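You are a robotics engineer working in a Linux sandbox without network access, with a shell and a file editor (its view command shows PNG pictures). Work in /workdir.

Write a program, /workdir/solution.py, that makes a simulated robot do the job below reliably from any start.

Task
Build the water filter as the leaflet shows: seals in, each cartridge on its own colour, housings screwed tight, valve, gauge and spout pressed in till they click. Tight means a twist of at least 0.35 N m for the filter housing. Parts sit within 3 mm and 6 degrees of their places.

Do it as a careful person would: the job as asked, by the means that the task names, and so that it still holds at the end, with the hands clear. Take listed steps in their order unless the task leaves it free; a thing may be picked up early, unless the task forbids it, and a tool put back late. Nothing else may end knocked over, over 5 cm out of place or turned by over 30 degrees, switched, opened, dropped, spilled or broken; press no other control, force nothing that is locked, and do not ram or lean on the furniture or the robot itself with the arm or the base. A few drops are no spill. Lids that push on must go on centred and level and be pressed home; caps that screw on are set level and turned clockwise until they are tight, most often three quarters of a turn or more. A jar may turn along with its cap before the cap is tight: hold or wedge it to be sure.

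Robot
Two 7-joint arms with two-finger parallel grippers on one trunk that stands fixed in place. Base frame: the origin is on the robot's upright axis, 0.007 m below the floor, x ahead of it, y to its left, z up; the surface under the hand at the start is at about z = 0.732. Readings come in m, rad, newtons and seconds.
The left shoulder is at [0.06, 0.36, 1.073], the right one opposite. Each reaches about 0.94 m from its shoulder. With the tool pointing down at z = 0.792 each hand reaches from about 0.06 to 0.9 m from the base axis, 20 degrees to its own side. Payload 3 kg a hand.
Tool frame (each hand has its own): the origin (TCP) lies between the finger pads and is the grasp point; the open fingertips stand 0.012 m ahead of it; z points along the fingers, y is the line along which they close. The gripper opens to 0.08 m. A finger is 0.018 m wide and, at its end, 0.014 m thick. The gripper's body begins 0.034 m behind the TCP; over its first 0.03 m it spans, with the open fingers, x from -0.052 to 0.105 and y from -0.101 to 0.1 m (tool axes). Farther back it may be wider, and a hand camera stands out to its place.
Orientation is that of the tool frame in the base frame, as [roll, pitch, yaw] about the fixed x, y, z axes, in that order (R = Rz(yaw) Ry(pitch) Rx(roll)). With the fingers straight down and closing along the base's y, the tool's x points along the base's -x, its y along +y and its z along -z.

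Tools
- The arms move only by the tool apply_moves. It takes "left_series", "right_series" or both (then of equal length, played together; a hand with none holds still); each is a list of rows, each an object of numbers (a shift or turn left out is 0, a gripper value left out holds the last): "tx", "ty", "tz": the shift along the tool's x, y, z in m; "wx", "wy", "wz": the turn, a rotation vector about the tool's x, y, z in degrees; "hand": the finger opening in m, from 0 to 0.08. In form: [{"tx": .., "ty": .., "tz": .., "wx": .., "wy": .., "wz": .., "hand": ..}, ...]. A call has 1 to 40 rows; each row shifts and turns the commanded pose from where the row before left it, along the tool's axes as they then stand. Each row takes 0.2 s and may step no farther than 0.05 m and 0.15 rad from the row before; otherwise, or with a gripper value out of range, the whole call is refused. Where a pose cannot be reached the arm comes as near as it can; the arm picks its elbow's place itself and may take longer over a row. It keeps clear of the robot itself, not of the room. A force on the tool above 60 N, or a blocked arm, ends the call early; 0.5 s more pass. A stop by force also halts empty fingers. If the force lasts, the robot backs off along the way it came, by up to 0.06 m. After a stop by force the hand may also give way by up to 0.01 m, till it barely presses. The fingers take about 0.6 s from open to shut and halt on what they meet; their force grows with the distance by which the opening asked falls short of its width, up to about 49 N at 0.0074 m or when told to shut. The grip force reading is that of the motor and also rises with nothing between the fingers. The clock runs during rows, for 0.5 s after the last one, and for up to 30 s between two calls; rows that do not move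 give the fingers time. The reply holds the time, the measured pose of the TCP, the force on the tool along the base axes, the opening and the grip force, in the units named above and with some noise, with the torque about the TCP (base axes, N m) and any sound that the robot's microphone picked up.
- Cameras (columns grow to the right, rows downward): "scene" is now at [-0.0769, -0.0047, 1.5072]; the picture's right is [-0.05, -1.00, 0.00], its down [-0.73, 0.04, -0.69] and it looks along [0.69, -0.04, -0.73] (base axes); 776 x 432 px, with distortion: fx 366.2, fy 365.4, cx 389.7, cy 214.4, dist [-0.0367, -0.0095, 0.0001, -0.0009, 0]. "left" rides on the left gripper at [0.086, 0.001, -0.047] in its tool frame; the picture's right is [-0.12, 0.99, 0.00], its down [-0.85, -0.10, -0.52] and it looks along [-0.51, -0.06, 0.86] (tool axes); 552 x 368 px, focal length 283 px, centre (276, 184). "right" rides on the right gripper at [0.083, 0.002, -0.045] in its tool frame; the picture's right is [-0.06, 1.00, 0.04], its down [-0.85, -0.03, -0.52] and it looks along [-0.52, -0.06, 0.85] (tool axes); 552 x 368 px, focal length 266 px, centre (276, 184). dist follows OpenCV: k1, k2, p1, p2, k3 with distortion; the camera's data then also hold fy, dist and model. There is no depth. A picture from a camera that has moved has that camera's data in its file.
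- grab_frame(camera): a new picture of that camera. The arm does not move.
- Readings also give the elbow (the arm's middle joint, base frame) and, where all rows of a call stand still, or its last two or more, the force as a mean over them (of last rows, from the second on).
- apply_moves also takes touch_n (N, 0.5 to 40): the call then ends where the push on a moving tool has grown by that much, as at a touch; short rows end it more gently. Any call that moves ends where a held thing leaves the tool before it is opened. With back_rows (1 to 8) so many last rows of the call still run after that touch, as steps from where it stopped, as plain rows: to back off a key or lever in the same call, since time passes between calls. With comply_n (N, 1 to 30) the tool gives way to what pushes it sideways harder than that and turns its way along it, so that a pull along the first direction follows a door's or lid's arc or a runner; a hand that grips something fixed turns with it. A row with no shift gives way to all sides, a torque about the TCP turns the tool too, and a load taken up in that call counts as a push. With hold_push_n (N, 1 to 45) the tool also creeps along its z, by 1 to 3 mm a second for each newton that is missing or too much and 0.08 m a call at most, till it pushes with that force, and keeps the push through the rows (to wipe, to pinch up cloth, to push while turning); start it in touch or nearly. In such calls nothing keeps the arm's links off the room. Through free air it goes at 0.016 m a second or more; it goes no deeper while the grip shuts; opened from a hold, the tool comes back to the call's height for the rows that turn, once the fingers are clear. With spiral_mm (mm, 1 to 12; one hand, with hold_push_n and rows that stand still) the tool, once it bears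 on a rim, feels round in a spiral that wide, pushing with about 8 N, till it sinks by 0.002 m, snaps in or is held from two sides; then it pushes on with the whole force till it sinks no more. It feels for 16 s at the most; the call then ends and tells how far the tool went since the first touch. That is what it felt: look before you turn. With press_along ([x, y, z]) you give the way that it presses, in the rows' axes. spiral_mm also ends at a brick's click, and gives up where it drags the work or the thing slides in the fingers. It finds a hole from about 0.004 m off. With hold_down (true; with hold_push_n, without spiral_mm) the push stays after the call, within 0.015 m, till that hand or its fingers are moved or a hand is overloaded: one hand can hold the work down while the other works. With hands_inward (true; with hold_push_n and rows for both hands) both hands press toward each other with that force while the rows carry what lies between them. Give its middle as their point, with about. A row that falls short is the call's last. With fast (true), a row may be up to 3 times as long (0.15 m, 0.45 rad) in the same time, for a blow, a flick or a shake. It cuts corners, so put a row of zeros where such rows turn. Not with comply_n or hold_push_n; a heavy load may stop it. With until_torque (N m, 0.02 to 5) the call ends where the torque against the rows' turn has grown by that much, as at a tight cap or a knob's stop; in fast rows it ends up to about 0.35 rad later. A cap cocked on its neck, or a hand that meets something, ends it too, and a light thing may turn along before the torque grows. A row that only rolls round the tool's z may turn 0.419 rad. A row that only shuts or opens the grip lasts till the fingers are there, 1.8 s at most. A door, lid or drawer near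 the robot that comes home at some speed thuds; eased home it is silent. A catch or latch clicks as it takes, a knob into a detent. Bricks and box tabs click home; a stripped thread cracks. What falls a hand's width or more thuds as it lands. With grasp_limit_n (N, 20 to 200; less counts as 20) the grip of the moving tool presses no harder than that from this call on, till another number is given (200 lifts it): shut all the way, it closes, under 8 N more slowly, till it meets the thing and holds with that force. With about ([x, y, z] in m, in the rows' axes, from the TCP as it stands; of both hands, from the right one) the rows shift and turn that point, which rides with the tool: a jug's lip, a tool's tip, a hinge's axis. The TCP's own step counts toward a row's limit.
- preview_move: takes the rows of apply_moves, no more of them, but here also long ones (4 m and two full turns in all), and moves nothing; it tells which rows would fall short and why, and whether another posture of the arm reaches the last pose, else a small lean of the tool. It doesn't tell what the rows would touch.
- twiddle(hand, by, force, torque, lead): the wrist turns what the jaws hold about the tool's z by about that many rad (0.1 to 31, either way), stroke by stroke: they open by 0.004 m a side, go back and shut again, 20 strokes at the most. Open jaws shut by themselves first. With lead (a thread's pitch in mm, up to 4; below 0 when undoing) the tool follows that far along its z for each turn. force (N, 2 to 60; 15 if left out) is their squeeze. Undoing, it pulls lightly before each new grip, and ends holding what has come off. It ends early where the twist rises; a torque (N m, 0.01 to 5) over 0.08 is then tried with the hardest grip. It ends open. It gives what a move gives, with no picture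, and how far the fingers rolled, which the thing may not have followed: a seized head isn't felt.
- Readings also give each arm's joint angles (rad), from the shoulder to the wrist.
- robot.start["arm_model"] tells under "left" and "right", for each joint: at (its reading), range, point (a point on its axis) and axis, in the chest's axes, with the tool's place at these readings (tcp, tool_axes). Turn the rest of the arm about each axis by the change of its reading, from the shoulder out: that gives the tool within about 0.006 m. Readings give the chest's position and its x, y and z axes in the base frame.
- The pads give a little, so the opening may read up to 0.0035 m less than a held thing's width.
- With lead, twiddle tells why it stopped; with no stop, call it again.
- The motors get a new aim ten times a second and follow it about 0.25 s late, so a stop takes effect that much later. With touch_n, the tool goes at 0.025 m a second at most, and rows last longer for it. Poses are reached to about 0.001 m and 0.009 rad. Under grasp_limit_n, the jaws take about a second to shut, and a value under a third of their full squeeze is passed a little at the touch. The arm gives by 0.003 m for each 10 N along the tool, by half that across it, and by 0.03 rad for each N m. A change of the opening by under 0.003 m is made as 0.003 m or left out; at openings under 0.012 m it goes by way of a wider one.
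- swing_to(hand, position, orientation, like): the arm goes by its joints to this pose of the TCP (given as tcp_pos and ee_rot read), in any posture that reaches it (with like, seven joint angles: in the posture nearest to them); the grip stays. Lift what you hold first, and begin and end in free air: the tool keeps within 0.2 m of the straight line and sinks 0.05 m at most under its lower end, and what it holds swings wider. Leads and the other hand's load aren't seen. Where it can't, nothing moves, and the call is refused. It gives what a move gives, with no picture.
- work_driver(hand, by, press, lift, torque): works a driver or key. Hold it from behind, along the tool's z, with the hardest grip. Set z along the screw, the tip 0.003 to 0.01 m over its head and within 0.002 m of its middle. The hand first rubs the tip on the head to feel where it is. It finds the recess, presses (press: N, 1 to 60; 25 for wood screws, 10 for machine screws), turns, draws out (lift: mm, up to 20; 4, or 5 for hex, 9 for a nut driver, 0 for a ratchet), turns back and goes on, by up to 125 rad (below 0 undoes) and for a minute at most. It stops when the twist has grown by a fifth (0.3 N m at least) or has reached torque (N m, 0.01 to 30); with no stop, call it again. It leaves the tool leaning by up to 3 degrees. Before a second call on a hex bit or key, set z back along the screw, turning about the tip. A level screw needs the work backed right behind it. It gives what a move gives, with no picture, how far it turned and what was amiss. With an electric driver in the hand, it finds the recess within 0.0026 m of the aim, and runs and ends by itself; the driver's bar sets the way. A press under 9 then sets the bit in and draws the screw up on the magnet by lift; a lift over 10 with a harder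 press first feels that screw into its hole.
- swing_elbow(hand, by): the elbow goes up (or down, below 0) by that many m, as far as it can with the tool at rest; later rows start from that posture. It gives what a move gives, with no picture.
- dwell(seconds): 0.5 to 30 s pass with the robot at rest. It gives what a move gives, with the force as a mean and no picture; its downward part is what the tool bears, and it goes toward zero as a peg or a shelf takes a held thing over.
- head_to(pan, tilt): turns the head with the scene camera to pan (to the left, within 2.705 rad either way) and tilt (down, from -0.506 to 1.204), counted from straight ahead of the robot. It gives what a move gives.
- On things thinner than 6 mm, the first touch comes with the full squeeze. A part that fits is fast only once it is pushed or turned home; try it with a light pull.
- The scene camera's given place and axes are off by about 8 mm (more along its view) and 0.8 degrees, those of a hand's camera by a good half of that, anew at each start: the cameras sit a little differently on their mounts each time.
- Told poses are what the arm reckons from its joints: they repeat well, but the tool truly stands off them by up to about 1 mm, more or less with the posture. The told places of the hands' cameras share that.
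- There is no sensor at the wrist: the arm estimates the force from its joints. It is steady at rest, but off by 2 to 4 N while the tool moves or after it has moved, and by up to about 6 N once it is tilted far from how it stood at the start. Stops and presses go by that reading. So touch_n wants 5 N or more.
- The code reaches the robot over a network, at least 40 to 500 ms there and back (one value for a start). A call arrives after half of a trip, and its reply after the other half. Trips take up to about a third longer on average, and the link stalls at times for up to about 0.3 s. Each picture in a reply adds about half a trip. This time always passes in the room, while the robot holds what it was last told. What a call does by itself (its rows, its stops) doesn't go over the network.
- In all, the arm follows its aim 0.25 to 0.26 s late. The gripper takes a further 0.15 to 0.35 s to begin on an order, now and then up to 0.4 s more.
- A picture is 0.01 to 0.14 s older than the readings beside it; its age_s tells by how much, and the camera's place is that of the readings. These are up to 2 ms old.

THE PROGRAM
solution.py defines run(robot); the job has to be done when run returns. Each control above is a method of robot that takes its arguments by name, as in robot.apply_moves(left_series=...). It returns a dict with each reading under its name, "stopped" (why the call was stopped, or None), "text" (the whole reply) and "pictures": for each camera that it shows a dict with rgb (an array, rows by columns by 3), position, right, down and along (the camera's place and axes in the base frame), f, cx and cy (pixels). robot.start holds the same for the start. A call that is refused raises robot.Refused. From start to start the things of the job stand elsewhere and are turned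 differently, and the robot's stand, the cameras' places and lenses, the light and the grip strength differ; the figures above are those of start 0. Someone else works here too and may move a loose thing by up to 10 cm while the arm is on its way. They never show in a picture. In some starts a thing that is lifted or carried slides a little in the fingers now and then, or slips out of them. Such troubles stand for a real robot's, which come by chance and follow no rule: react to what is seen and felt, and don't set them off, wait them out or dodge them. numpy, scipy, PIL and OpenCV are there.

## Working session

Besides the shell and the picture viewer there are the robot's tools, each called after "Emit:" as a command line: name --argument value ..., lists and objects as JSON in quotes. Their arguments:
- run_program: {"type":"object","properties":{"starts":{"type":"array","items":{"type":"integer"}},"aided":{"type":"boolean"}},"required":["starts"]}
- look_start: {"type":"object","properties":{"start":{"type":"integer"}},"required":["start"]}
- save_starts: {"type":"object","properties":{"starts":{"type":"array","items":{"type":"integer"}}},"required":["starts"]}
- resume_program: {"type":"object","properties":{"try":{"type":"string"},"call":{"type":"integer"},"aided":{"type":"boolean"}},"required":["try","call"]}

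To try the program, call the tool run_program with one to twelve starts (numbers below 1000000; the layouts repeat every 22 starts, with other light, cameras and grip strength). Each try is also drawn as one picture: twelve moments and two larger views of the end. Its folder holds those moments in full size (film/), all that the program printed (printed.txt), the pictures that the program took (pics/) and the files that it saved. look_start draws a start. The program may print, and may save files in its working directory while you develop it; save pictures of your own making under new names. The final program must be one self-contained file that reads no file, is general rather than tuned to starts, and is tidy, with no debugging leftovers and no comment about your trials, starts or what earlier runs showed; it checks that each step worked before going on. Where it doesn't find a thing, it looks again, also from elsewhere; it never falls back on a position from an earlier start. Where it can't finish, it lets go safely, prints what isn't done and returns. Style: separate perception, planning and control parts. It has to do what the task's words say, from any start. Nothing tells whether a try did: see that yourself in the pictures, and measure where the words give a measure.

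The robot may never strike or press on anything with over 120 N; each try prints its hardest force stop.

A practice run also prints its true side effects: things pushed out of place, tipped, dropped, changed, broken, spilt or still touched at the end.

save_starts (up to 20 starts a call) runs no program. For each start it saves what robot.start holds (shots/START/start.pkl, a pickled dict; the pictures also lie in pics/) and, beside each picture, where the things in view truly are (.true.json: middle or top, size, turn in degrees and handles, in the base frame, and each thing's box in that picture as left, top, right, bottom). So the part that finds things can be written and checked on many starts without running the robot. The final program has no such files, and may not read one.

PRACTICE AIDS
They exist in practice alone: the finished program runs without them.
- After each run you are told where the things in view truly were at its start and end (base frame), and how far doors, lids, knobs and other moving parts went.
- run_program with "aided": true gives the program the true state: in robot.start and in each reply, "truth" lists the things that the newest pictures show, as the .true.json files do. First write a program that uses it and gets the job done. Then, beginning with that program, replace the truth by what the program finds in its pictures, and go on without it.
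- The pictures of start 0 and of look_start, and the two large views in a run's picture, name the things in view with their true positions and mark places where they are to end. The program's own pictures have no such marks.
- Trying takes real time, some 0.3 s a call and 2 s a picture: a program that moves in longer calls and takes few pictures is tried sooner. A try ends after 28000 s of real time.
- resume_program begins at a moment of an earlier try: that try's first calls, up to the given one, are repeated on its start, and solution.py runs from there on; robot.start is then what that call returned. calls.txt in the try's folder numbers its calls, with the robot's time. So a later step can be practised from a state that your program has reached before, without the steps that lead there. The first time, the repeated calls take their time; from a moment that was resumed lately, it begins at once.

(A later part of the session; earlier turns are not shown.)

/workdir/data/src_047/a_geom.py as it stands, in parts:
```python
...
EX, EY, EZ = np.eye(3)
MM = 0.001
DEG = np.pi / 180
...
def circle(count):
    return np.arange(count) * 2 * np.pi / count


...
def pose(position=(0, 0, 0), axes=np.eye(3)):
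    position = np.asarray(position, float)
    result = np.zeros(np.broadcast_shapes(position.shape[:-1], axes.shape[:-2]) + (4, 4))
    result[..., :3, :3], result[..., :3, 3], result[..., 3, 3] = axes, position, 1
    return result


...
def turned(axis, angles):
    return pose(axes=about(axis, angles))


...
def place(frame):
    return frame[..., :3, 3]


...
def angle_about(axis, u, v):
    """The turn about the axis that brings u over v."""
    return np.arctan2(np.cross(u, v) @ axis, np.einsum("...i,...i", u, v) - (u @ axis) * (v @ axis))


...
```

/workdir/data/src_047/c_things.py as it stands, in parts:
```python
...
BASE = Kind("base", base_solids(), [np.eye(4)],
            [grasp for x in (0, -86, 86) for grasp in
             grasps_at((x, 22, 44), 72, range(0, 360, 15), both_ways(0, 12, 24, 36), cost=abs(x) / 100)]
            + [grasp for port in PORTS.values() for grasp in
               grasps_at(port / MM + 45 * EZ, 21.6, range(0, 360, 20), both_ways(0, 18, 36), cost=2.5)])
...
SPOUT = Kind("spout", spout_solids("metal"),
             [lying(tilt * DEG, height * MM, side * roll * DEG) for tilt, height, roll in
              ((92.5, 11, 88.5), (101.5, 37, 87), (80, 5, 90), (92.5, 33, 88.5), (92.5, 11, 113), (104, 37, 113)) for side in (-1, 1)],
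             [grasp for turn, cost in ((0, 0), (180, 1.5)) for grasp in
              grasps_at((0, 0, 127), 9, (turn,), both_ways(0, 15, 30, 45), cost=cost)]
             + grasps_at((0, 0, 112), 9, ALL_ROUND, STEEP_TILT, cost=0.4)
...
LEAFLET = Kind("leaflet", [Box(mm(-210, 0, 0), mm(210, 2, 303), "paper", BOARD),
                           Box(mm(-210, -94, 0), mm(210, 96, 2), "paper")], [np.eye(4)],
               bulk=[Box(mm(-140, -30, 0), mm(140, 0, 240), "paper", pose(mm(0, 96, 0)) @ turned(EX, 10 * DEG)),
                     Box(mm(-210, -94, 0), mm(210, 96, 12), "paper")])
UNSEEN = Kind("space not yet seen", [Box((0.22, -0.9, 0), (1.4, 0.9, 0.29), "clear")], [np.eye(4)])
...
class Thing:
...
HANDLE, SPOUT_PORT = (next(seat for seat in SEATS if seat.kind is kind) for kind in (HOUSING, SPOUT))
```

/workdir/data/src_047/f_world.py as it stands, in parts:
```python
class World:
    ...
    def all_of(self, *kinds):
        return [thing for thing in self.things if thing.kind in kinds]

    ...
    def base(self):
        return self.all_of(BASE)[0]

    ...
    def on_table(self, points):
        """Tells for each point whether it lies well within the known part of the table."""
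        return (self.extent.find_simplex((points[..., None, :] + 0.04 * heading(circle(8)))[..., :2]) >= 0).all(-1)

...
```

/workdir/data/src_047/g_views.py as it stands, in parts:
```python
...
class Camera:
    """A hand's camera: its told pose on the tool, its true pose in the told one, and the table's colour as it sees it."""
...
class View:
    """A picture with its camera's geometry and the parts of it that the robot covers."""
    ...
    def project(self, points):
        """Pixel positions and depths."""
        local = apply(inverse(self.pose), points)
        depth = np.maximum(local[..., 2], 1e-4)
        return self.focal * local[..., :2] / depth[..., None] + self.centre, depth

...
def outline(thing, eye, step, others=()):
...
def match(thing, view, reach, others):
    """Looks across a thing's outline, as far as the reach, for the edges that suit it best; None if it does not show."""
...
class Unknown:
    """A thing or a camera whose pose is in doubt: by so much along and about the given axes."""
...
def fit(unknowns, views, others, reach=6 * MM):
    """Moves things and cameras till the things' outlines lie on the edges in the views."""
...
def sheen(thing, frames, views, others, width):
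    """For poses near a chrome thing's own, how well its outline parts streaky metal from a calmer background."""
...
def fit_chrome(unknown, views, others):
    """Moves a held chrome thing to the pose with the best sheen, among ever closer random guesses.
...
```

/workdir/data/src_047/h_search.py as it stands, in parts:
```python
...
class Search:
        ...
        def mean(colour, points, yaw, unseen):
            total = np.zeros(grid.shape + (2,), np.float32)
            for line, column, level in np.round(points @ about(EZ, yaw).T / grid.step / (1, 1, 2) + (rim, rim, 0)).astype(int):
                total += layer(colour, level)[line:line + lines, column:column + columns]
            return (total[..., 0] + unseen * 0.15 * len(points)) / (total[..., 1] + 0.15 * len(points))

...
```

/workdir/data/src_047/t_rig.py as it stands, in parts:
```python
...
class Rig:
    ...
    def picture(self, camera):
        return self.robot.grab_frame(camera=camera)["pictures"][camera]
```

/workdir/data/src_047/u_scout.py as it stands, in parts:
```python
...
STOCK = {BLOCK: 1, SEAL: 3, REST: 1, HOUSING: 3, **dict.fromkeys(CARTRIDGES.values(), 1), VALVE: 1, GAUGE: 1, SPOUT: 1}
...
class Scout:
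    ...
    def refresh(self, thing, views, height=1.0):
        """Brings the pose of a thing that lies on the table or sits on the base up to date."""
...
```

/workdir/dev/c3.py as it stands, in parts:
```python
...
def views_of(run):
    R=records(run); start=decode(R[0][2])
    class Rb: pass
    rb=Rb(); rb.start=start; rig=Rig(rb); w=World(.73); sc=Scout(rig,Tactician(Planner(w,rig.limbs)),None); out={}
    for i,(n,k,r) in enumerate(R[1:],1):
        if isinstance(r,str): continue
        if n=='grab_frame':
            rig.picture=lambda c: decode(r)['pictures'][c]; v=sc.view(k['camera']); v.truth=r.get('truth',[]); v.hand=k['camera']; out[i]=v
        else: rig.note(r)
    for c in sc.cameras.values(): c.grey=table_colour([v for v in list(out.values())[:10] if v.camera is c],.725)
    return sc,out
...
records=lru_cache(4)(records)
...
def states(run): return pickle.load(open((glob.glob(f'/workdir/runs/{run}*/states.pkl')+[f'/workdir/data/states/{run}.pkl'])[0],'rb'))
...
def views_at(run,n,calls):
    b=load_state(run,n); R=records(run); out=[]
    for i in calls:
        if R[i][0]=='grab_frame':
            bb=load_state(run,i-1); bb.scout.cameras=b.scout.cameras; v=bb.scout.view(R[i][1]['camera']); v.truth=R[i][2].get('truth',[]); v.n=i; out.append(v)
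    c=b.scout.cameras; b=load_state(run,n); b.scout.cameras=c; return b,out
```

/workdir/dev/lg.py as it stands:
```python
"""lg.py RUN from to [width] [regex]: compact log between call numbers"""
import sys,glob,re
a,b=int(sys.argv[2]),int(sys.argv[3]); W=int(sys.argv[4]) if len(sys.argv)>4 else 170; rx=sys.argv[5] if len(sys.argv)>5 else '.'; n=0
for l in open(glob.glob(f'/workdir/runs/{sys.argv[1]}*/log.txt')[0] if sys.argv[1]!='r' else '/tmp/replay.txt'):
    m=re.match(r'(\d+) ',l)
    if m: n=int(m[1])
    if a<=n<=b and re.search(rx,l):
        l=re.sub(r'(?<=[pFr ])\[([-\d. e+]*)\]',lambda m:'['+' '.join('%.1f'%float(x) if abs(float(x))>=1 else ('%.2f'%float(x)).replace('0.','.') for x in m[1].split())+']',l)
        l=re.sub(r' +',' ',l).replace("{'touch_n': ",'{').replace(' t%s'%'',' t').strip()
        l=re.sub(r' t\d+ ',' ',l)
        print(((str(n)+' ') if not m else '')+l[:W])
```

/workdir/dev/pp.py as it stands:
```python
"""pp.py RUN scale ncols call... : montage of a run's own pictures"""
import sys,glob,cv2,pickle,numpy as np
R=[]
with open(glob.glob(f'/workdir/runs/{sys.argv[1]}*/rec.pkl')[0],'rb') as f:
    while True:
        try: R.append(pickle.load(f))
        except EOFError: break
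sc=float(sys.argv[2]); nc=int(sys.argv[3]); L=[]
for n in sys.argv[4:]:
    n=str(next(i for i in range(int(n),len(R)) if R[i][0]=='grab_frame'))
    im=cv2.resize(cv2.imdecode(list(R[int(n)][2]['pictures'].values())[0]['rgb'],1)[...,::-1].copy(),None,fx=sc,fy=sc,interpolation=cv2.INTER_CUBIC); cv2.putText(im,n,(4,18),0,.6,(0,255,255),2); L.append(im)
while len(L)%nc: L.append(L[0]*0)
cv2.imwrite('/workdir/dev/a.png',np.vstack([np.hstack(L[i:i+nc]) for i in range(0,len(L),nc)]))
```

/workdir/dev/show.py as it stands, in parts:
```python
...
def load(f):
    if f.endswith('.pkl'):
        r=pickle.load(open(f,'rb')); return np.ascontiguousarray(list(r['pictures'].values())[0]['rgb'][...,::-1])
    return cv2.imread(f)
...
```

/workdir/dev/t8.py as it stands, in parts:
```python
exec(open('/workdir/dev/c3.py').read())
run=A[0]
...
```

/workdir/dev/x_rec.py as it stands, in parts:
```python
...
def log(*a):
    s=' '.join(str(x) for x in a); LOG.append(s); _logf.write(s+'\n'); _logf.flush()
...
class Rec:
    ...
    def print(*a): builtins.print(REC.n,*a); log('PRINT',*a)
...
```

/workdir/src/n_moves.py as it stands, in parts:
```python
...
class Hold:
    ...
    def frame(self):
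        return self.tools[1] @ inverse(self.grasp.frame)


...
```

```bash
cd /workdir && python dev/lg.py 047_start137 140 215 170 | grep -v " pic \| swing " | cut -c1-150 | head -70; echo; python dev/lg.py 047_start137 585 595 170; echo; python dev/lg.py 047_start138 228 242 190 | grep -v " pic "
```

```text
141 refresh base moved [.47 -.25 .00] 0.1deg sup 0.67 like 0.77 TE [-.50 .18 -.05] yaw -170.0 tilt 0
141 load slid [-5.6 .72 1.1] r[.48 .22 -1.3] in base [92.3 20.8 100.1] r[-.67 .41 -14.1] sup [.68 .59 .73 .60] d [.33 .10] TE [1.0 -.48 .15] yaw -34.0
145 refresh base moved [.67 -.67 .00] 0.2deg sup 0.63 like 0.76 TE [-.98 .55 -.05] yaw -170.0 tilt 0
145 load slid [-.26 -.18 .13] r[.41 .10 -.06] in base [86.1 21.7 99.7] r[-.59 .04 -15.1] sup [.65 .47 .72 .59] d [.33 .10] TE [1.4 -.55 .49] yaw -35.0
146 r rows3 {12.0} p[480.0 .80 793.7] F[-.40 -1.2 -.60] T[0.17 0.11 0.08] w6.0
148 refresh base moved [.12 -.48 .00] 0.0deg sup 0.62 like 0.63 TE [-.78 .60 -.05] yaw -170.0 tilt 0
148 load slid [-.68 -.47 1.0] r[.56 -.14 .08] in base [87.0 20.6 47.5] r[-1.1 -.01 -15.2] sup [.38 .52 .71 .53] d [.35 .10] TE [2.3 -2.0 .74] yaw -35.
149 r rows2 {12.0} p[480.9 -.10 795.0] F[-.90 -.40 -.20] T[ 0.08 0.07 -0.04] w6.0
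151 refresh base moved [.17 -.00 .00] 0.0deg sup 0.60 like 0.59 TE [-.91 .57 -.05] yaw -170.0 tilt 0
151 load slid [-.18 -.03 -.16] r[.02 -.05 -.00] in base [86.4 21.8 48.5] r[-1.1 -.07 -15.2] sup [.38 .41 .70 .52] d [.35 .10] TE [1.5 -2.1 .71] yaw -3
152 r rows4 {8.0} p[481.9 -.00 788.6] F[.30 -.70 -1.2] T[0.11 0.15 0.11] w6.0
153 r grip 12 p[481.9 -.50 788.7] F[.30 -3.8 .40] T[0.17 0.18 0.09] w12.0
154 r rows2 p[495.1 -1.8 847.9] F[1.0 .00 -.70] T[-0.1 0.24 -0.15] w12.0
154 stroke 1.57 of 1.57 right tilt 0 w15 cost 0.1
155 r grip 22 p[494.9 -1.6 847.5] F[1.1 .10 -1.2] T[-0.11 0.26 -0.14] w22.1
157 refresh base moved [.01 .53 .00] 0.0deg sup 0.65 like 0.79 TE [-.82 -.02 -.05] yaw -170.0 tilt 0
158 r rows2 p[479.1 26.1 793.7] F[.90 -.90 1.2] T[ 0.02 0.16 -0.02] w22.1
159 r rows11 {25} p[479.5 27.1 787.5] F[-1.0 -.80 .80] T[ 0.11 -0.1 -0.01] w22.1 ["stopped in row 9 (right hand): F changed by as much as was asked; t
160 r rows1 p[478.5 26.2 793.1] F[-.30 -2.2 .20] T[ 0.25 -0.01 -0.04] w22.1
161 r grip 76 p[478.2 26.2 793.3] F[-.20 -1.2 .50] T[ 0.15 0. -0.03] w76.3
162 r rows2 p[478.2 26.0 787.8] F[1.2 -1.9 -.50] T[0.24 0.15 0.06] w76.3
163 r grip 58 p[478.3 26.0 787.8] F[1.1 -2.1 -.60] T[0.26 0.14 0.06] w58.3
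164 r grip 64 p[478.3 26.0 787.8] F[1.1 -2.0 -.70] T[0.24 0.14 0.06] w64.3
165 r rows1 p[478.1 26.4 793.0] F[-.70 -1.8 -.10] T[ 0.21 -0.09 -0.15] w64.3
166 r grip 22 p[478.3 26.5 793.2] F[-.60 -1.9 -.20] T[ 0.22 -0.08 -0.15] w22.6
167 r rows13 p[478.4 26.2 793.5] F[1.0 .40 -.20] T[-0.06 0.21 0.06] w22.6
168 r rows11 {25} p[478.1 26.7 788.8] F[-2.3 -.20 2.6] T[-0.03 0.16 0.04] w22.3 ["stopped in row 8 (right hand): F changed by as much as was asked; th
169 r rows1 p[479.4 25.6 792.9] F[1.4 -1.4 .00] T[ 0.07 0.21 -0.05] w22.6
170 r grip 76 p[479.3 25.7 792.8] F[1.9 -.60 -1.5] T[-0.03 0.27 -0.05] w76.1
171 r rows2 p[479.5 25.7 787.8] F[.50 -1.3 1.0] T[0.03 0.15 0.06] w76.1
172 r grip 58 p[479.4 25.7 787.9] F[.40 -1.5 1.1] T[0.04 0.14 0.05] w58.1
173 r grip 64 p[479.4 25.7 787.9] F[.50 -1.5 1.3] T[0.05 0.15 0.05] w64.1
174 r rows1 p[479.2 25.7 793.6] F[-.80 -.20 -2.0] T[ 0.01 0.05 -0.18] w64.1
175 r grip 22 p[479.2 25.7 793.7] F[-.80 -.10 -2.0] T[ 0. 0.04 -0.18] w21.6
176 r rows13 p[479.5 25.4 793.4] F[1.8 -1.8 -1.2] T[ 0.27 0.15 -0.06] w21.6
177 r rows12 {32} p[480.1 25.9 788.0] F[-.20 -1.1 4.2] T[ 0.01 -0.04 -0.06] w21.6 ["stopped in row 9 (right hand): F changed by as much as was asked; 
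178 r rows1 p[478.2 26.3 792.6] F[.90 -1.9 -1.4] T[ 0.22 0.13 -0.1 ] w21.6
179 r grip 76 p[478.3 26.4 792.7] F[.90 -1.5 -1.3] T[ 0.19 0.12 -0.1 ] w76.1
180 r rows2 p[478.4 26.3 788.0] F[-1.3 .00 -.30] T[-0.02 -0.02 0. ] w76.1
181 r grip 58 p[478.4 26.3 788.0] F[-1.4 .00 -.30] T[-0.01 -0.04 -0.01] w58.1
182 r grip 64 p[478.4 26.3 788.0] F[-1.3 .20 -.30] T[-0.03 -0.03 0. ] w64.1
183 r rows1 p[478.2 26.3 793.1] F[.00 .00 -1.6] T[-0.01 0.15 -0.14] w64.1
184 r grip 22 p[478.4 26.2 793.1] F[.30 .30 -1.4] T[-0.04 0.17 -0.14] w21.6
185 r rows13 p[478.2 26.0 793.2] F[-.10 -.70 -1.1] T[ 0.04 0.03 -0.12] w21.6
186 r rows13 {36} p[478.2 26.1 788.6] F[-1.1 -1.4 3.5] T[-0.16 -0.08 -0.17] w21.8 ["stopped in row 10 (right hand): F changed by as much as was asked;
187 r rows1 p[479.5 26.6 792.9] F[-.90 -2.0 -1.5] T[ 0.16 0.01 -0.2 ] w21.6
188 r grip 76 p[479.4 26.5 792.9] F[-.90 -1.8 -1.3] T[ 0.15 0. -0.2 ] w76.1
189 r rows2 p[478.5 26.6 787.2] F[-.10 -.20 -.40] T[ 0.06 0.09 -0.02] w76.1
190 r grip 58 p[478.8 26.2 787.2] F[.80 -1.2 -.80] T[-0.04 0.09 -0.03] w58.3
191 r grip 64 p[478.4 26.8 787.3] F[-.80 -1.2 -.90] T[ 0.22 0.04 -0.06] w64.3
192 r rows1 p[478.7 26.5 792.3] F[-1.0 -1.1 -1.3] T[ 0.19 -0.01 -0.15] w64.3
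193 r grip 22 p[478.8 26.6 792.3] F[-.90 -1.1 -1.3] T[ 0.19 0.01 -0.15] w22.1
194 r rows13 p[479.2 26.7 792.9] F[-.10 -1.0 -1.7] T[ 0.03 0.01 -0.03] w22.1
195 r rows13 {36} p[479.1 27.7 786.8] F[-3.4 -2.8 3.9] T[ 0.18 -0.1 -0.06] w22.1 ["stopped in row 10 (right hand): F changed by as much as was asked; 
196 r rows1 p[478.6 25.5 793.7] F[-.20 -.50 -1.4] T[-0.03 0.16 -0.12] w22.1
197 r grip 76 p[478.7 25.5 793.8] F[-.10 -.60 -1.5] T[-0.03 0.18 -0.12] w76.6
198 r rows3 p[479.0 25.5 787.3] F[.40 -1.3 -.20] T[0.12 0.22 0.07] w76.6
199 r grip 58 p[479.0 25.5 787.3] F[.30 -1.3 .00] T[0.12 0.21 0.07] w58.6
200 r grip 64 p[479.0 25.5 787.3] F[.40 -1.3 -.20] T[0.12 0.22 0.07] w64.6
201 r rows1 p[478.7 25.5 793.4] F[.20 -.30 -.30] T[ 0.02 0.17 -0.15] w64.6
202 r grip 22 p[478.8 25.5 793.4] F[.30 -.30 -.20] T[ 0.01 0.19 -0.15] w21.8
203 r rows13 p[478.4 25.9 793.8] F[-.20 -2.3 -.30] T[ 0.29 0.09 -0.17] w21.8
204 r rows13 {36} p[478.9 25.6 787.1] F[-.60 .60 -.10] T[-0.05 0.05 -0.04] w21.8 ["stopped in row 10 (right hand): F changed by as much as was asked; 
205 r rows1 p[478.5 26.1 793.5] F[1.0 -1.1 -1.0] T[ 0.04 0.26 -0.19] w21.8
206 r grip 76 p[478.3 26.5 793.6] F[-.30 -.50 .10] T[ 0.07 0.09 -0.14] w76.3
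207 r rows2 p[478.0 26.7 788.5] F[.90 -2.1 -.60] T[0.24 0.25 0. ] w76.3
208 r grip 58 p[478.0 26.7 788.5] F[1.0 -2.1 -.80] T[0.23 0.25 0.01] w58.3
209 r grip 64 p[478.0 26.7 788.5] F[.90 -2.0 -.80] T[0.23 0.24 0.01] w64.3
210 r rows1 p[478.4 26.4 794.0] F[1.6 .10 -1.9] T[ 0.03 0.36 -0.15] w64.3
211 r grip 22 p[478.6 26.3 794.0] F[1.5 .00 -1.8] T[ 0.03 0.35 -0.15] w22.6

585 pic right
586 r swing p[603.8 -236.7 844.3] F[.60 -1.2 .00] T[ 0.21 0.17 -0.03] w40.8 q[ 0.36 0.36 -0.11 2.37 0.24 0.13 -0.94]
587 pic right
588 r swing p[607.0 -149.3 844.1] F[-.60 -1.6 .30] T[0.14 0.01 0.08] w40.8 q[ 0.65 0.43 -0.28 2.24 -0.22 0.26 1.55]
589 pic right
589 found valve 0.55 [660.3 -193.8 740.6]
589 found valve 0.53 [660.3 -193.8 740.8]
589 relocate valve moved [-1.8 .23 .00] 0.1deg TE [-.97 -.09 -1.6] yaw -91.0 tilt 90
589 pick ['left tilt 66 w33 cost 5.9', None]
590 l grip 47 p[300.0 499.9 1171.6] F[-2.7 .50 -.30] T[-0.17 -0.15 -0.3 ] w46.8
591 r swing p[299.7 -500.6 1172.0] F[.40 .00 .00] T[0.05 0.02 0.04] w40.8 q[-0.08 -0.97 -0.3 2.57 -0.25 1.52 0.96]
592 l swing p[654.8 297.5 1125.5] F[-3.4 1.6 .80] T[ 0.01 -0.07 -0.23] w46.8 q[ 0.17 0.04 0.02 1.93 -0.39 1.06 1.03]
593 l swing p[625.3 -194.2 801.9] F[-1.6 -.40 -.70] T[-0.08 0. -0.09] w46.8 q[ 0.77 1.01 0.05 1.29 -0.59 0.62 1.22]
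594 pic left
594 refresh valve moved [-3.3 -1.4 .00] 1.2deg sup 0.06 like 0.10 TE [-26.6 43.3 -1.6] yaw -94.0 tilt 90
594 PRINT valve: the valve is not where it was
595 l swing p[687.3 -69.3 963.2] F[-4.0 -.30 -2.4] T[-0.03 -0.15 -0.21] w46.8 q[ 0.6 0.76 0.14 1.27 -0.62 1.13 0.24]

228 l swing p[339.4 -305.8 808.2] F[.30 -.30 -.30] T[-0.04 -0.04 -0.14] w80.0 q[ 0.74 0.93 0.53 1.5 -0.54 0.78 1.46]
229 refresh housing moved [-.57 .20 .00] 0.4deg sup 0.40 like 0.91 TE [-.92 .29 -.60] yaw -90.0 tilt 90
230 l rows5 {8.0} p[338.8 -309.9 748.7] F[-.30 -.40 .20] T[-0.02 0. 0.04] w80.0
231 l grip 0 p[338.9 -309.9 748.7] F[.00 -.50 .20] T[-0.04 0.03 0.04] w55.6
232 l rows5 p[339.2 -309.1 817.8] F[-.80 -1.1 -1.3] T[ 0.09 -0.18 -0.11] w55.6
233 r swing p[299.7 -500.3 1158.3] F[.40 1.7 -1.2] T[0.03 0.11 0.17] w46.9 q[-0.26 -0.94 -0.19 2.61 -0.15 1.46 -0.35]
234 l swing p[495.1 -230.1 879.9] F[.20 -1.5 -1.7] T[-0.06 -0.09 0.25] w55.6 q[ 0.81 0.72 0.27 1.63 -1.28 0.84 0.79]
235 l swing p[608.9 -162.7 1013.1] F[.10 -.40 -1.4] T[ 0.12 -0.05 0.37] w55.6 q[ 0.89 0.53 -0.01 1.77 -2.03 0.87 0.13]
236 l swing p[644.5 -115.6 987.0] F[-1.2 .20 -2.4] T[-0.01 -0.31 0.44] w55.6 q[ 0.93 0.55 -0.18 1.86 -2.53 0.89 -0.3 ]
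237 r swing p[708.1 -200.8 894.4] F[-.40 .20 .30] T[0.09 0.02 0.25] w46.9 q[ 0.05 0.68 0.08 1.55 0.53 1.16 -2.75]
239 refresh base moved [-.39 .19 .00] 0.1deg sup 0.73 like 0.39 TE [.28 -.46 .85] yaw -108.0 tilt 0
239 load slid [-2.0 .38 .27] r[-.08 3.3 -1.2] in base [2.6 30.8 148.3] r[3.7 1.9 -90.2] sup [.47 .33 .74 .00] d [.20 .21] TE [-2.8 2.7 2.9] yaw 67.0 tilt 0 | base 4 -0.74 0.85] yaw -108.0 tilt 0
240 l rows4 {12.0} p[643.0 -115.4 965.1] F[-.40 .00 -1.4] T[-0.16 -0.26 0.16] w55.6 ["stopped in row 3 (left hand): F changed by as much as was asked; the commanded pose now lies on the row'
241 l rows2 {12.0} p[643.8 -116.1 964.9] F[-.20 .30 -.50] T[ 0.13 -0.19 0.44] w55.6 ["stopped in row 1 (left hand): F changed by as much as was asked; the commanded pose now lies on the row'
241 PRINT housing at the black spigot: the housing met something on its way down
242 l rows2 p[643.2 -115.4 988.3] F[.00 .40 -3.0] T[-0.06 -0.19 0.24] w55.6
```

```bash
cd /workdir && cat > dev/t11.py <<'E'
import glob,re,sys
kind=sys.argv[1]
for f in sorted(glob.glob('runs/0[34]*/log.txt')):
    L=open(f).read().split('\n'); by=None; out=[]
    for l in L:
        m=re.search(r'refresh base.*yaw (\S+)',l)
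        if m: by=float(m.group(1))
        m=re.match(r'(\d+) +refresh %s moved .*? (\S+)deg sup (\S+).* r\[\S+ \S+ (\S+)\] TE .* yaw (\S+)'%kind,l)
        if m and by is not None:
            tr=(float(m.group(5))-by+180)%360-180; out.append('%s:est%.1f/true%.0f'%(m.group(1),float(m.group(4)),tr))
    if out: print(f[5:-8],' '.join(out[-4:]))
E
python dev/t11.py spout | tail -62; python dev/pp.py 047_start146 1 2 719 720 721 722 736 737 738
```

```text
(no output)
```

View /workdir/dev/a.png

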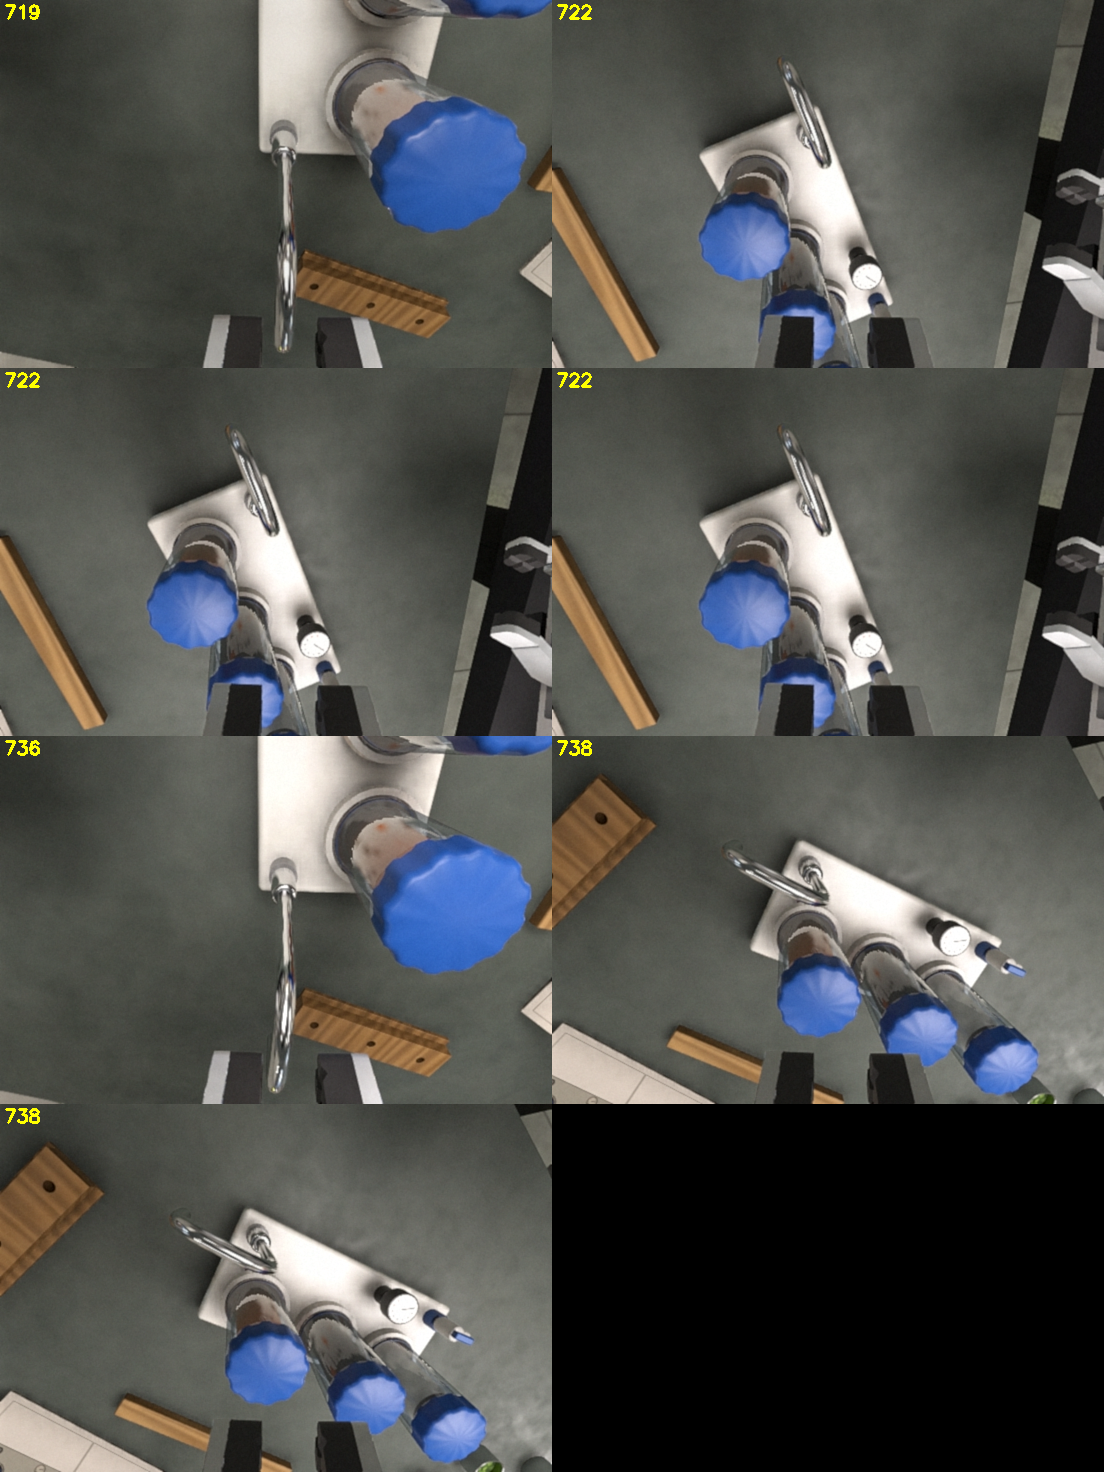

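```bash
cd /workdir && grep "refresh spout" runs/047_start146/log.txt | tail -2; cat > dev/t11.py <<'E'
import glob,re,sys
kind=sys.argv[1]
for f in sorted(glob.glob('runs/0[34]*/log.txt')):
    L=open(f).read().split('\n'); by=None; out=[]; n=0
    for l in L:
        l=re.sub(r'\s+\]',']',re.sub(r'\[\s+','[',re.sub(r'\s+',' ',l)))
        m=re.match(r' ?(\d+) ',l)
        if m: n=m.group(1)
        m=re.search(r'refresh base.*yaw (\S+)',l)
        if m: by=float(m.group(1))
        m=re.search(r'refresh %s moved .*? (\S+)deg sup (\S+).* r\[\S+ \S+ (\S+)\] TE .* yaw (\S+)'%kind,l)
        if m and by is not None:
            tr=(float(m.group(4))-by+180)%360-180; out.append('%s:%.1f/%.0f'%(n,float(m.group(3)),tr))
    if out: print(f[5:8],f[14:-8],' '.join(out[-4:]),end=' | ')
E
python dev/t11.py spout; echo; grep -n "def fit_chrome" -A48 src/g_views.py; grep -n "^def fit(" -B22 -A42 src/g_views.py
```

```text
   refresh spout moved [ 1.11  1.06 -0.  ] 4.1deg sup 0.34 like 0.61 [115.16 -44.52  29.9 ] r[ 0.34 -0.18  3.94] TE [-1.4  -0.22 -0.95] yaw -69.0 tilt 0
   refresh spout moved [ 0.36 -0.32  0.  ] 1.1deg sup 0.34 like 0.64 [115.13 -43.71  28.1 ] r[0.66 0.18 1.07] TE [-3.13  0.01  0.04] yaw -73.0 tilt 0
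031 0 206:0.5/0 224:-0.3/-1 | 031 4 128:-0.3/0 144:-0.2/0 | 032 24 646:1.2/1 661:0.4/0 | 033 22 671:1.7/1 687:1.2/-1 | 033 25 641:0.1/0 657:-0.6/0 | 034 7 1109:-0.8/-1 1134:0.4/0 | 037 5 875:0.0/1 892:-0.1/1 | 038 10 648:-1.4/-2 665:-0.6/-1 699:-1.9/-1 | 038 31 740:-0.6/-1 758:0.5/0 | 038 6 710:-1.6/162 | 038 8 892:1.2/1 911:0.2/0 | 039 11 807:-1.3/0 821:1.4/1 | 039 12 675:1.6/65 771:-41.2/121 916:-91.6/-114 1018:-87.9/72 | 039 14 777:-0.1/0 793:-0.2/0 | 039 20 718:0.1/0 735:0.6/0 | 040 12 296:0.2/1 318:0.1/1 | 040 17 437:-2.4/-2 492:-2.0/-1 547:-2.5/-1 602:-2.1/-1 | 040 4 508:-1.0/1 561:-1.1/1 614:-0.7/1 667:0.3/1 | 041 1 138:0.9/1 154:0.6/1 | 041 12 145:-57.7/-54 158:-0.5/4 180:-1.5/3 | 041 17 157:-2.6/-1 170:-2.6/2 | 041 2 166:-58.7/-58 180:-0.2/1 202:1.5/1 | 041 3 299:151.7/152 313:1.3/0 327:1.2/0 | 041 4 264:-92.6/-96 279:2.1/-3 294:2.1/-4 | 042 72 670:-0.7/-1 686:1.1/1 | 042 78 713:-0.1/0 728:-0.4/0 | 042 81 775:-0.1/-1 788:-0.7/0 | 042 82 741:-0.2/-1 758:0.4/0 | 042 87 609:-0.3/0 626:-0.2/0 | 043 105 718:-0.6/0 740:1.6/1 | 043 106 632:0.8/2 646:0.0/2 | 043 107 774:0.4/0 790:0.1/-1 | 043 108 756:0.3/0 772:0.3/0 | 043 89 675:-0.5/-1 695:0.2/0 | 043 92 734:0.4/0 747:-0.2/-1 | 043 97 756:0.3/0 773:0.1/0 | 044 101 834:-0.1/0 851:0.5/0 | 044 88 688:-1.6/-2 704:-0.6/0 | 044 90 821:2.0/1 844:0.9/0 | 044 91 785:-0.8/0 803:2.6/1 | 044 96 843:1.0/1 865:-0.5/0 | 046 110 674:0.1/-1 692:0.1/0 | 046 113 527:0.6/-1 540:-1.3/-1 | 046 120 494:-0.4/-1 510:-3.4/-1 | 047 137 824:-1.3/-1 840:-0.0/1 | 047 138 740:-0.1/0 757:-1.0/0 | 047 142 673:1.0/1 689:0.2/0 | 047 143 668:0.2/1 683:1.2/1 | 047 144 680:-0.7/-1 700:-0.2/0 | 047 146 722:3.9/0 738:1.1/-4 | 047 147 620:-0.9/0 637:-0.5/0 | 047 153 605:-0.1/0 626:0.0/1 | 
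316:def fit_chrome(unknown, views, others):
317-    """Moves a held chrome thing to the pose with the best sheen, among ever closer random guesses.
318-
319-    It counts as having slid between the pads only where that fits clearly better.
320-    """
321-    thing, random, best = unknown.owner, np.random.default_rng(0), np.zeros((1, 6))
322-    for scatter, width in ((1, 1.6), (0.35, 1.3), (0.14, 1), (0.05, 1)):
323-        seeds = np.vstack([best, np.zeros((5, 6))])
324-        guesses = np.vstack([best, random.choice(seeds, 3000) + scatter * random.standard_t(5, (3000, 6))])
325-        frames, squares = unknown.changed(guesses * unknown.doubt), guesses ** 2
326-        scores = sheen(thing, frames, views, others, width) - 0.004 * squares.sum(1) - 0.04 * np.tanh(2 * squares[:, ::2].sum(1))
327-        best, thing.pose = guesses[np.argsort(-scores)[:25]], frames[scores.argmax()]
328-
329-
330-def fit_resting(thing, views, others, reach=6 * MM, **doubt):
331-    """Fits a thing that rests at a known height; that may give a little in the fit, for the cameras' own errors."""
332-    height = thing.middle[2]
333-    fit([on_table(thing, **{"tilt": thing.kind.wobble, **doubt})], views, others, reach)
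334-    thing.pose = raised(thing.pose, height - thing.middle[2])
335-
336-
337-def in_view(thing, views, others):
338-    """Tells whether enough of a thing's outline should show in the views to judge by."""
339-    return sum(len(found.points) for found in filter(None, (match(thing, view, MM, others) for view in views))) > 15
340-
341-
342-def support(thing, views, others):
343-    """The share of a thing's outline, colour by colour, that lies on edges in the views; less if little of it shows."""
344-    shown, met, extent = np.zeros(len(COLOURS)), np.zeros(len(COLOURS)), 0.0
345-    for found in filter(None, (match(thing, view, 1.5 * MM, others) for view in views)):
346-        scale = found.view.focal / norm(thing.middle - place(found.view.pose))
347-        close = np.exp(-0.5 * (found.errors()[0] / (0.6 + 0.2 * thing.kind.grain * scale)) ** 2)
348-        np.add.at(shown, found.colours, found.lengths)
349-        np.add.at(met, found.colours, found.lengths * found.strengths * close)
350-        extent += found.lengths.sum() / scale
351-    weights = np.sqrt(shown)
352-    return (weights * met / (shown + 3)).sum() / (weights.sum() + 1e-9) * np.tanh(extent / (3 * thing.kind.reach))
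353-
354-
355-def likeness(thing, views, others):
356-    """How well the views show, colour by colour, the thing's colours where they are due."""
357-    shown, met = np.zeros((2, len(COLOURS)))
358-    for view in views:
359-        lines, columns, colours, area = view.pixels_of(thing, others)
360-        for colour in set(colours):
361-            values = view.colours[COLOURS[colour]][lines, columns][colours == colour]
362-            shown[colour] += area * len(values)
363-            met[colour] += area * ramp(values, 0, 0.5).sum()
364-    weights = shown ** 0.3
234-
235-    def slopes(self, found, slopes):
236-        """How a match's errors change with this pose."""
237-        if self.owner is found.thing:
238-            frame, sign = self.frame @ pose(self.change[:3]), 1
239-        else:
240-            frame, sign = found.view.told, -(self.owner is found.view.camera)
241-        levers = apply(found.thing.pose, found.points) - place(frame)
242-        return sign * np.hstack([slopes @ frame[:3, :3], np.cross(levers, slopes) @ frame[:3, :3]])
243-
244-    def changed(self, change):
245-        return self.frame @ pose(change[..., :3], rotation(change[..., 3:])) @ inverse(self.frame) @ self.first
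246-
247-    def move(self, step):
248-        self.change += step
249-        self.owner.pose = self.changed(self.change)
250-
251-
252-def on_table(thing, shift=8.0, turn=10.0, height=0.7, tilt=0.1):
253-    return Unknown(thing, (shift, shift, height), (tilt, tilt, turn))
254-
255-
256:def fit(unknowns, views, others, reach=6 * MM):
257-    """Moves things and cameras till the things' outlines lie on the edges in the views."""
258-    things = [unknown.owner for unknown in unknowns if isinstance(unknown.owner, Thing)]
259-    stiffness = np.concatenate([unknown.doubt for unknown in unknowns]) ** -2
260-    for window in np.geomspace(reach, 1.0 * MM, 3 + int(2 * np.log(reach / MM))):
261-        matches = list(filter(None, (match(thing, view, window, [*things, *others]) for thing in things for view in views)))
262-        if not matches:
263-            return
264-        errors, slopes, weights, widths = [], [], [], []
265-        for found in matches:
266-            error, slope = found.errors()
267-            errors.append(error)
268-            slopes.append(np.hstack([unknown.slopes(found, slope) for unknown in unknowns]))
269-            weights.append(found.strengths * found.lengths / (4 + found.lengths.sum() / 120))
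270-            widths.append(np.full(len(error), 0.4 + 0.3 * window * found.view.focal / norm(found.thing.middle - place(found.view.pose))))
271-        errors, slopes, weights, widths = map(np.concatenate, (errors, slopes, weights, widths))
272-        change, step = np.concatenate([unknown.change for unknown in unknowns]), np.zeros(len(stiffness))
273-        for softness in (3, 2, 1.5, 1, 1, 1):
274-            weighted = slopes.T * (weights / (1 + ((errors + slopes @ step) / (softness * widths)) ** 2) ** 2)
275-            step = -np.linalg.solve(weighted @ slopes + np.diag(stiffness), weighted @ errors + stiffness * change)
276-        for unknown, part in zip(unknowns, step.reshape(-1, 6)):
277-            unknown.move(part)
278-
279-
280-def slide(thing, views, others, step, counts):
281-    """Shifts a thing by up to so many steps along each axis, to where its outline best parts the colours; tells how well."""
282-    shifts = step * (np.indices(2 * np.array(counts) + 1).reshape(3, -1, 1).T[0] - counts)[:, None]
283-    met, shown = np.zeros((2, len(shifts)))
284-    for view in views:
285-        if view.shows(thing.middle):
286-            eye = place(view.pose)
287-            line = outline(thing, eye, thing.kind.reach / 8, others)
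288-            line = line[line.sides[:, 0] != line.sides[:, 1]]
289-            if len(line.points):
290-                across = max(0.8 * step, norm(thing.middle - eye) / view.focal) * unit(np.cross(line.tangents, line.points - eye))
291-                one, two = (sample(view.tone, view.project(line.points + side * across + shifts)[0]) for side in (1, -1))
292-                change = np.einsum("snc,nc->sn", one - two, unit(line.changes)) / (one[..., 0] + two[..., 0] + 0.5)
293-                seen = view.shows(line.points + shifts)
294-                met, shown = met + (np.tanh(change / 0.07) * seen).sum(1), shown + seen.sum(1)
295-    scores = met / (shown + 60)
296-    thing.pose = shifted(thing.pose, shifts[scores.argmax(), 0])
297-    return max(scores.max(), 0)
298-
```

```bash
cd /workdir && sed -n 222,234p src/g_views.py; sed -n 299,315p src/g_views.py; sed -n 366,392p src/g_views.py; ls runs | grep -c .; ls runs/04[0-7]*/states.pkl | wc -l; ls runs/03*/states.pkl | wc -l
```

```text
    offset = offsets[best + 2] + 0.5 * np.clip(0.5 * (before - after) / np.minimum(before - 2 * at + after, -1e-9), -1, 1)
    return Match(view, thing, apply(inverse(thing.pose), line.points), pixels + offset[:, None] * normals, normals, lengths,
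                 (peaks * strength)[rows, best], line.colours)


class Unknown:
    """A thing or a camera whose pose is in doubt: by so much along and about the given axes."""

    def __init__(self, owner, shifts, turns, frame=None):
        self.owner, self.first, self.change = owner, owner.pose, np.zeros(6)
        self.doubt = np.concatenate([np.broadcast_to(shifts, 3) * MM, np.broadcast_to(turns, 3) * DEG])
        self.frame = frame if frame is not None else np.eye(4) if isinstance(owner, Camera) else pose(owner.middle)


def sheen(thing, frames, views, others, width):
    """For poses near a chrome thing's own, how well its outline parts streaky metal from a calmer background."""
    met, count, metal = np.zeros(len(frames)), 0, COLOURS.index("metal")
    steps, weights = width * mm(-3.6, -2.2, -0.8, 0.8, 2.2, 3.6), (0.3, 0.3, 1, -0.6, -0.4)
    for view in views:
        eye = place(view.pose)
        line = outline(thing, eye, 5 * MM, others)
        line = line[((line.sides == metal).sum(1) == 1) & view.shows(line.points)]
        if len(line.points):
            outward = unit(np.cross(line.tangents, line.points - eye)) * np.where(line.sides[:, 1:] == metal, 1, -1)
            points = apply(frames @ inverse(thing.pose), np.vstack(line.points[:, None] + steps[:, None] * outward[:, None]))
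            light = sample(np.log(view.tone[..., 0] + 0.1), view.project(points)[0]).reshape(len(frames), -1, len(steps))
            met, count = met + (np.tanh(np.abs(np.diff(light)) / 0.12) @ weights).sum(1), count + len(line.points)
    return met / (count + 40)




def credit(thing, views, others):
    """How far the views bear out that the thing is there: about 0.1 where it isn't and 0.6 where it is."""
    return support(thing, views, others) * likeness(thing, views, others)


def dial_turn(gauge, views):
    """By how much a gauge's needle and scale are turned from where its pose has them; None if they do not show clearly."""
    angles, scores = wrap(circle(360)), np.zeros(360)
    shifts = Grid(mm(-1.5, -1.5), mm(1.6, 1.6), 0.3 * MM).points(0).reshape(-1, 1, 1, 3)
    marks = apply(gauge.pose, apply(turned(EZ, angles), DIAL_MARKS) + shifts)
    for view in views:
        if view.shows(marks[0, ::30]).all() and angle_between(place(view.pose) - gauge.middle, gauge.pose[:3, 2]) < 55 * DEG:
            green = sample(view.balanced[..., 1], view.project(marks)[0].reshape(len(shifts), -1, 2))
            green = green.reshape(marks.shape[:-1]).mean(-1).min(0)
            scores += 1 - green / np.median(green)
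    best = scores.argmax()
    rival = scores[np.abs(wrap(angles - angles[best])) > 15 * DEG].max()
    return angles[best] if scores[best] > 1.15 * rival + 0.01 else None


def table_colour(views, height):
    points = Grid((0.42, -0.4), (0.85, 0.35), 0.01).points(height).reshape(-1, 3)
    return np.median(np.vstack([view.rgb[tuple(view.project(points[view.shows(points)])[0].astype(int).T[::-1])] for view in views]), 0)
132
49
15
```

```bash
cd /workdir && cat > dev/t12.py <<'E'
exec(open('/workdir/dev/c3.py').read())
import re
cases=[]
for f in sorted(glob.glob('/workdir/runs/0[34]*/states.pkl')):
    run=f.split('/')[-2]; n=0; by=None
    if run<'039': continue
    for l in open(f.replace('states.pkl','log.txt')):
        m=re.match(r' *(\d+) ',l)
        if m: n=int(m.group(1))
        m=re.search(r'refresh base.*yaw (\S+)',l)
        if m: by=float(m.group(1))
        m=re.search(r'refresh spout moved .* r\[.*\] TE .* yaw (\S+) tilt (\d+)',l)
        if m and int(m.group(2))<5:
            try:
                R=records(run); calls=[i for i in range(n-6,n+1) if R[i][0]=='grab_frame'][-2:]
                b,views=views_at(run,n,calls); w=b.world; part=w.all_of(SPOUT)[0]
                b.scout.refresh(w.base,views)
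                cases.append(dict(run=run,n=n,true=(float(m.group(1))-by+180)%360-180,things=[(t.kind.name,t.pose) for t in w.things],
                   views=[(v.picture,v.camera.mount,v.camera.pose,v.camera.grey,v.balls) for v in views]))
            except Exception as e: print(run,n,repr(e))
    records.cache_clear(); states.cache_clear()
pickle.dump(cases,open('/workdir/data/spouts.pkl','wb')); print(len(cases))
E
grep -n "class Camera" -B1 -A8 src/g_views.py; export OMP_NUM_THREADS=1; time python dev/t12.py 2>&1 | tail
```

```text
33-@dataclass(eq=False)
34:class Camera:
35-    """A hand's camera: its told pose on the tool, its true pose in the told one, and the table's colour as it sees it."""
36-    mount: np.ndarray
37-    pose: np.ndarray = field(default_factory=lambda: np.eye(4))
38-    grey: np.ndarray = None
39-
40-
41-class View:
42-    """A picture with its camera's geometry and the parts of it that the robot covers."""
94
real	0m48.349s
user	0m43.212s
sys	0m2.891s
```

```bash
cd /workdir && cat > dev/t13.py <<'E'
exec(open('/workdir/dev/c3.py').read())
cases=pickle.load(open('/workdir/data/spouts.pkl','rb')); K={k.name:k for k in [BASE,LEAFLET,UNSEEN,*STOCK]}
E=[]
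for c in cases:
    things=[Thing(K[k],p) for k,p in c['things']]; base=things[[t.kind for t in things].index(BASE)]; part=things[[t.kind for t in things].index(SPOUT)]
    views=[View(p,Camera(m,q,g),b) for p,m,q,g,b in c['views']]; P=part.pose
    tw=lambda: (angle_about(EZ,base.pose[:3,0],part.pose[:3,0])/DEG-c['true']+180)%360-180
    row=[tw()]
    fit([on_table(part,1,15,.1,2)],views,things,4*MM); row.append(tw()); Q=part.pose
    for st,sh,tu in ((P,(.6,.6,.1),(.5,.5,6)),(Q,(.6,.6,.1),(.5,.5,6)),(P,(.6,.6,.1),(.3,.3,3)),(P@turned(EZ,6*DEG),(.6,.6,.1),(.5,.5,6))):
        part.pose=st; fit_chrome(Unknown(part,sh,tu,st),views,things); row.append(tw())
    part.pose=P; fit([Unknown(part,(.6,.6,.1),(.4,.4,6),P)],views,things,4*MM); row.append(tw())
    E.append(row)
    if np.abs(row).max()>2.6: print(c['run'],c['n'],np.round(row,1),flush=True)
E=np.array(E); print('rms',np.sqrt((E**2).mean(0)).round(2),'max',np.abs(E).max(0).round(1),'med',np.median(np.abs(E),0).round(2))
E
export OMP_NUM_THREADS=1; time python dev/t13.py 2>&1 | tail -40
```

```text
040_start17 382 [-0.1  2.7  1.1  2.4  1.1  1.1 -2.2]
041_start12 145 [-3.7 -3.3 -0.4  1.9 -0.5  1.9 -3.4]
041_start12 158 [-4.5 -4.5  0.1  0.   0.1  0.  -4.3]
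041_start12 180 [-4.5 -4.6  1.2  1.2  1.   1.3 -4.5]
041_start17 157 [-1.6 -2.6  0.   1.1 -0.1  0.  -3.3]
041_start17 170 [-4.6 -5.4  0.5  0.4  0.3  0.5 -5. ]
041_start4 264 [3.4 2.2 1.2 0.9 1.4 1.6 1. ]
041_start4 279 [5.1 7.2 0.7 0.9 0.8 0.2 6.1]
041_start4 294 [6.1 6.7 4.8 4.5 4.7 4.8 6.4]
042_start78 713 [-0.1 -0.1  2.6  1.5  0.7  2.7  1.9]
042_start87 626 [-0.2 -0.3 -1.  -3.5 -1.  -1.  -1.7]
044_start101 851 [ 0.5  3.  -2.2 -1.3 -2.  -2.1  2.3]
046_start113 527 [ 1.6  1.9 -1.7  0.8 -0.5 -1.5 -2.7]
046_start120 510 [-2.4 -6.5 -1.4 -1.3 -1.5 -1.3 -6.8]
047_start146 722 [ 3.9  4.9 -0.1 -0.1 -0.  -0.   4.2]
047_start146 738 [5.1 5.6 0.8 0.3 0.7 0.5 5.9]
rms [1.67 2.01 1.1  1.17 0.99 1.1  1.91] max [6.1 7.2 4.8 4.5 4.7 4.8 6.8] med [0.62 0.75 0.67 0.71 0.63 0.69 0.72]
real	3m17.783s
user	2m49.377s
sys	0m31.878s
```

```bash
cd /workdir && cat > dev/t14.py <<'E'
exec(open('/workdir/dev/c3.py').read())
cases=pickle.load(open('/workdir/data/spouts.pkl','rb')); K={k.name:k for k in [BASE,LEAFLET,UNSEEN,*STOCK]}
ims=[]
for c in cases:
  if (c['run'],c['n']) in (('041_start4',294),('042_start87',626),('042_start78',713)):
    things=[Thing(K[k],p) for k,p in c['things']]; base=things[[t.kind for t in things].index(BASE)]; part=things[[t.kind for t in things].index(SPOUT)]
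    views=[View(p,Camera(m,q,g),b) for p,m,q,g,b in c['views']]
    part.pose=SPOUT_PORT.frame(base,.029)@turned(EZ,c['true']*DEG); a=np.arange(-8,9)
    print(c['run'],c['true'],[np.round(100*sheen(part,part.pose@turned(EZ,a*DEG),[v],things,1)).astype(int) for v in views])
    row=[]
    for v in views:
        im=cv2.resize(v.picture['rgb'][...,::-1].astype(np.uint8),None,fx=1.3,fy=1.3)
        for p in v.project(outline(part,place(v.pose),5*MM,things).points)[0]: cv2.circle(im,tuple(((p+.5)*1.3).astype(int)),1,(0,0,255),-1)
        row.append(im)
    ims.append(np.hstack(row))
cv2.imwrite('/workdir/dev/a.png',np.vstack(ims))
E
export OMP_NUM_THREADS=1; python dev/t14.py
```

```text
041_start4 -4.0 [array([49, 51, 52, 52, 51, 54, 54, 56, 53, 52, 53, 51, 49, 50, 49, 49, 47]), array([24, 23, 26, 27, 26, 23, 26, 30, 27, 30, 36, 43, 40, 35, 33, 30, 27])]
042_start78 0.0 [array([52, 51, 54, 55, 57, 59, 60, 64, 70, 71, 67, 66, 61, 59, 56, 56, 54]), array([49, 50, 46, 47, 47, 42, 44, 45, 46, 54, 58, 60, 52, 52, 51, 50, 48])]
042_start87 0.0 [array([42, 39, 42, 42, 43, 47, 46, 43, 46, 45, 44, 42, 43, 41, 43, 40, 39]), array([40, 42, 41, 43, 40, 42, 43, 46, 48, 46, 43, 41, 38, 40, 40, 40, 40])]
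```

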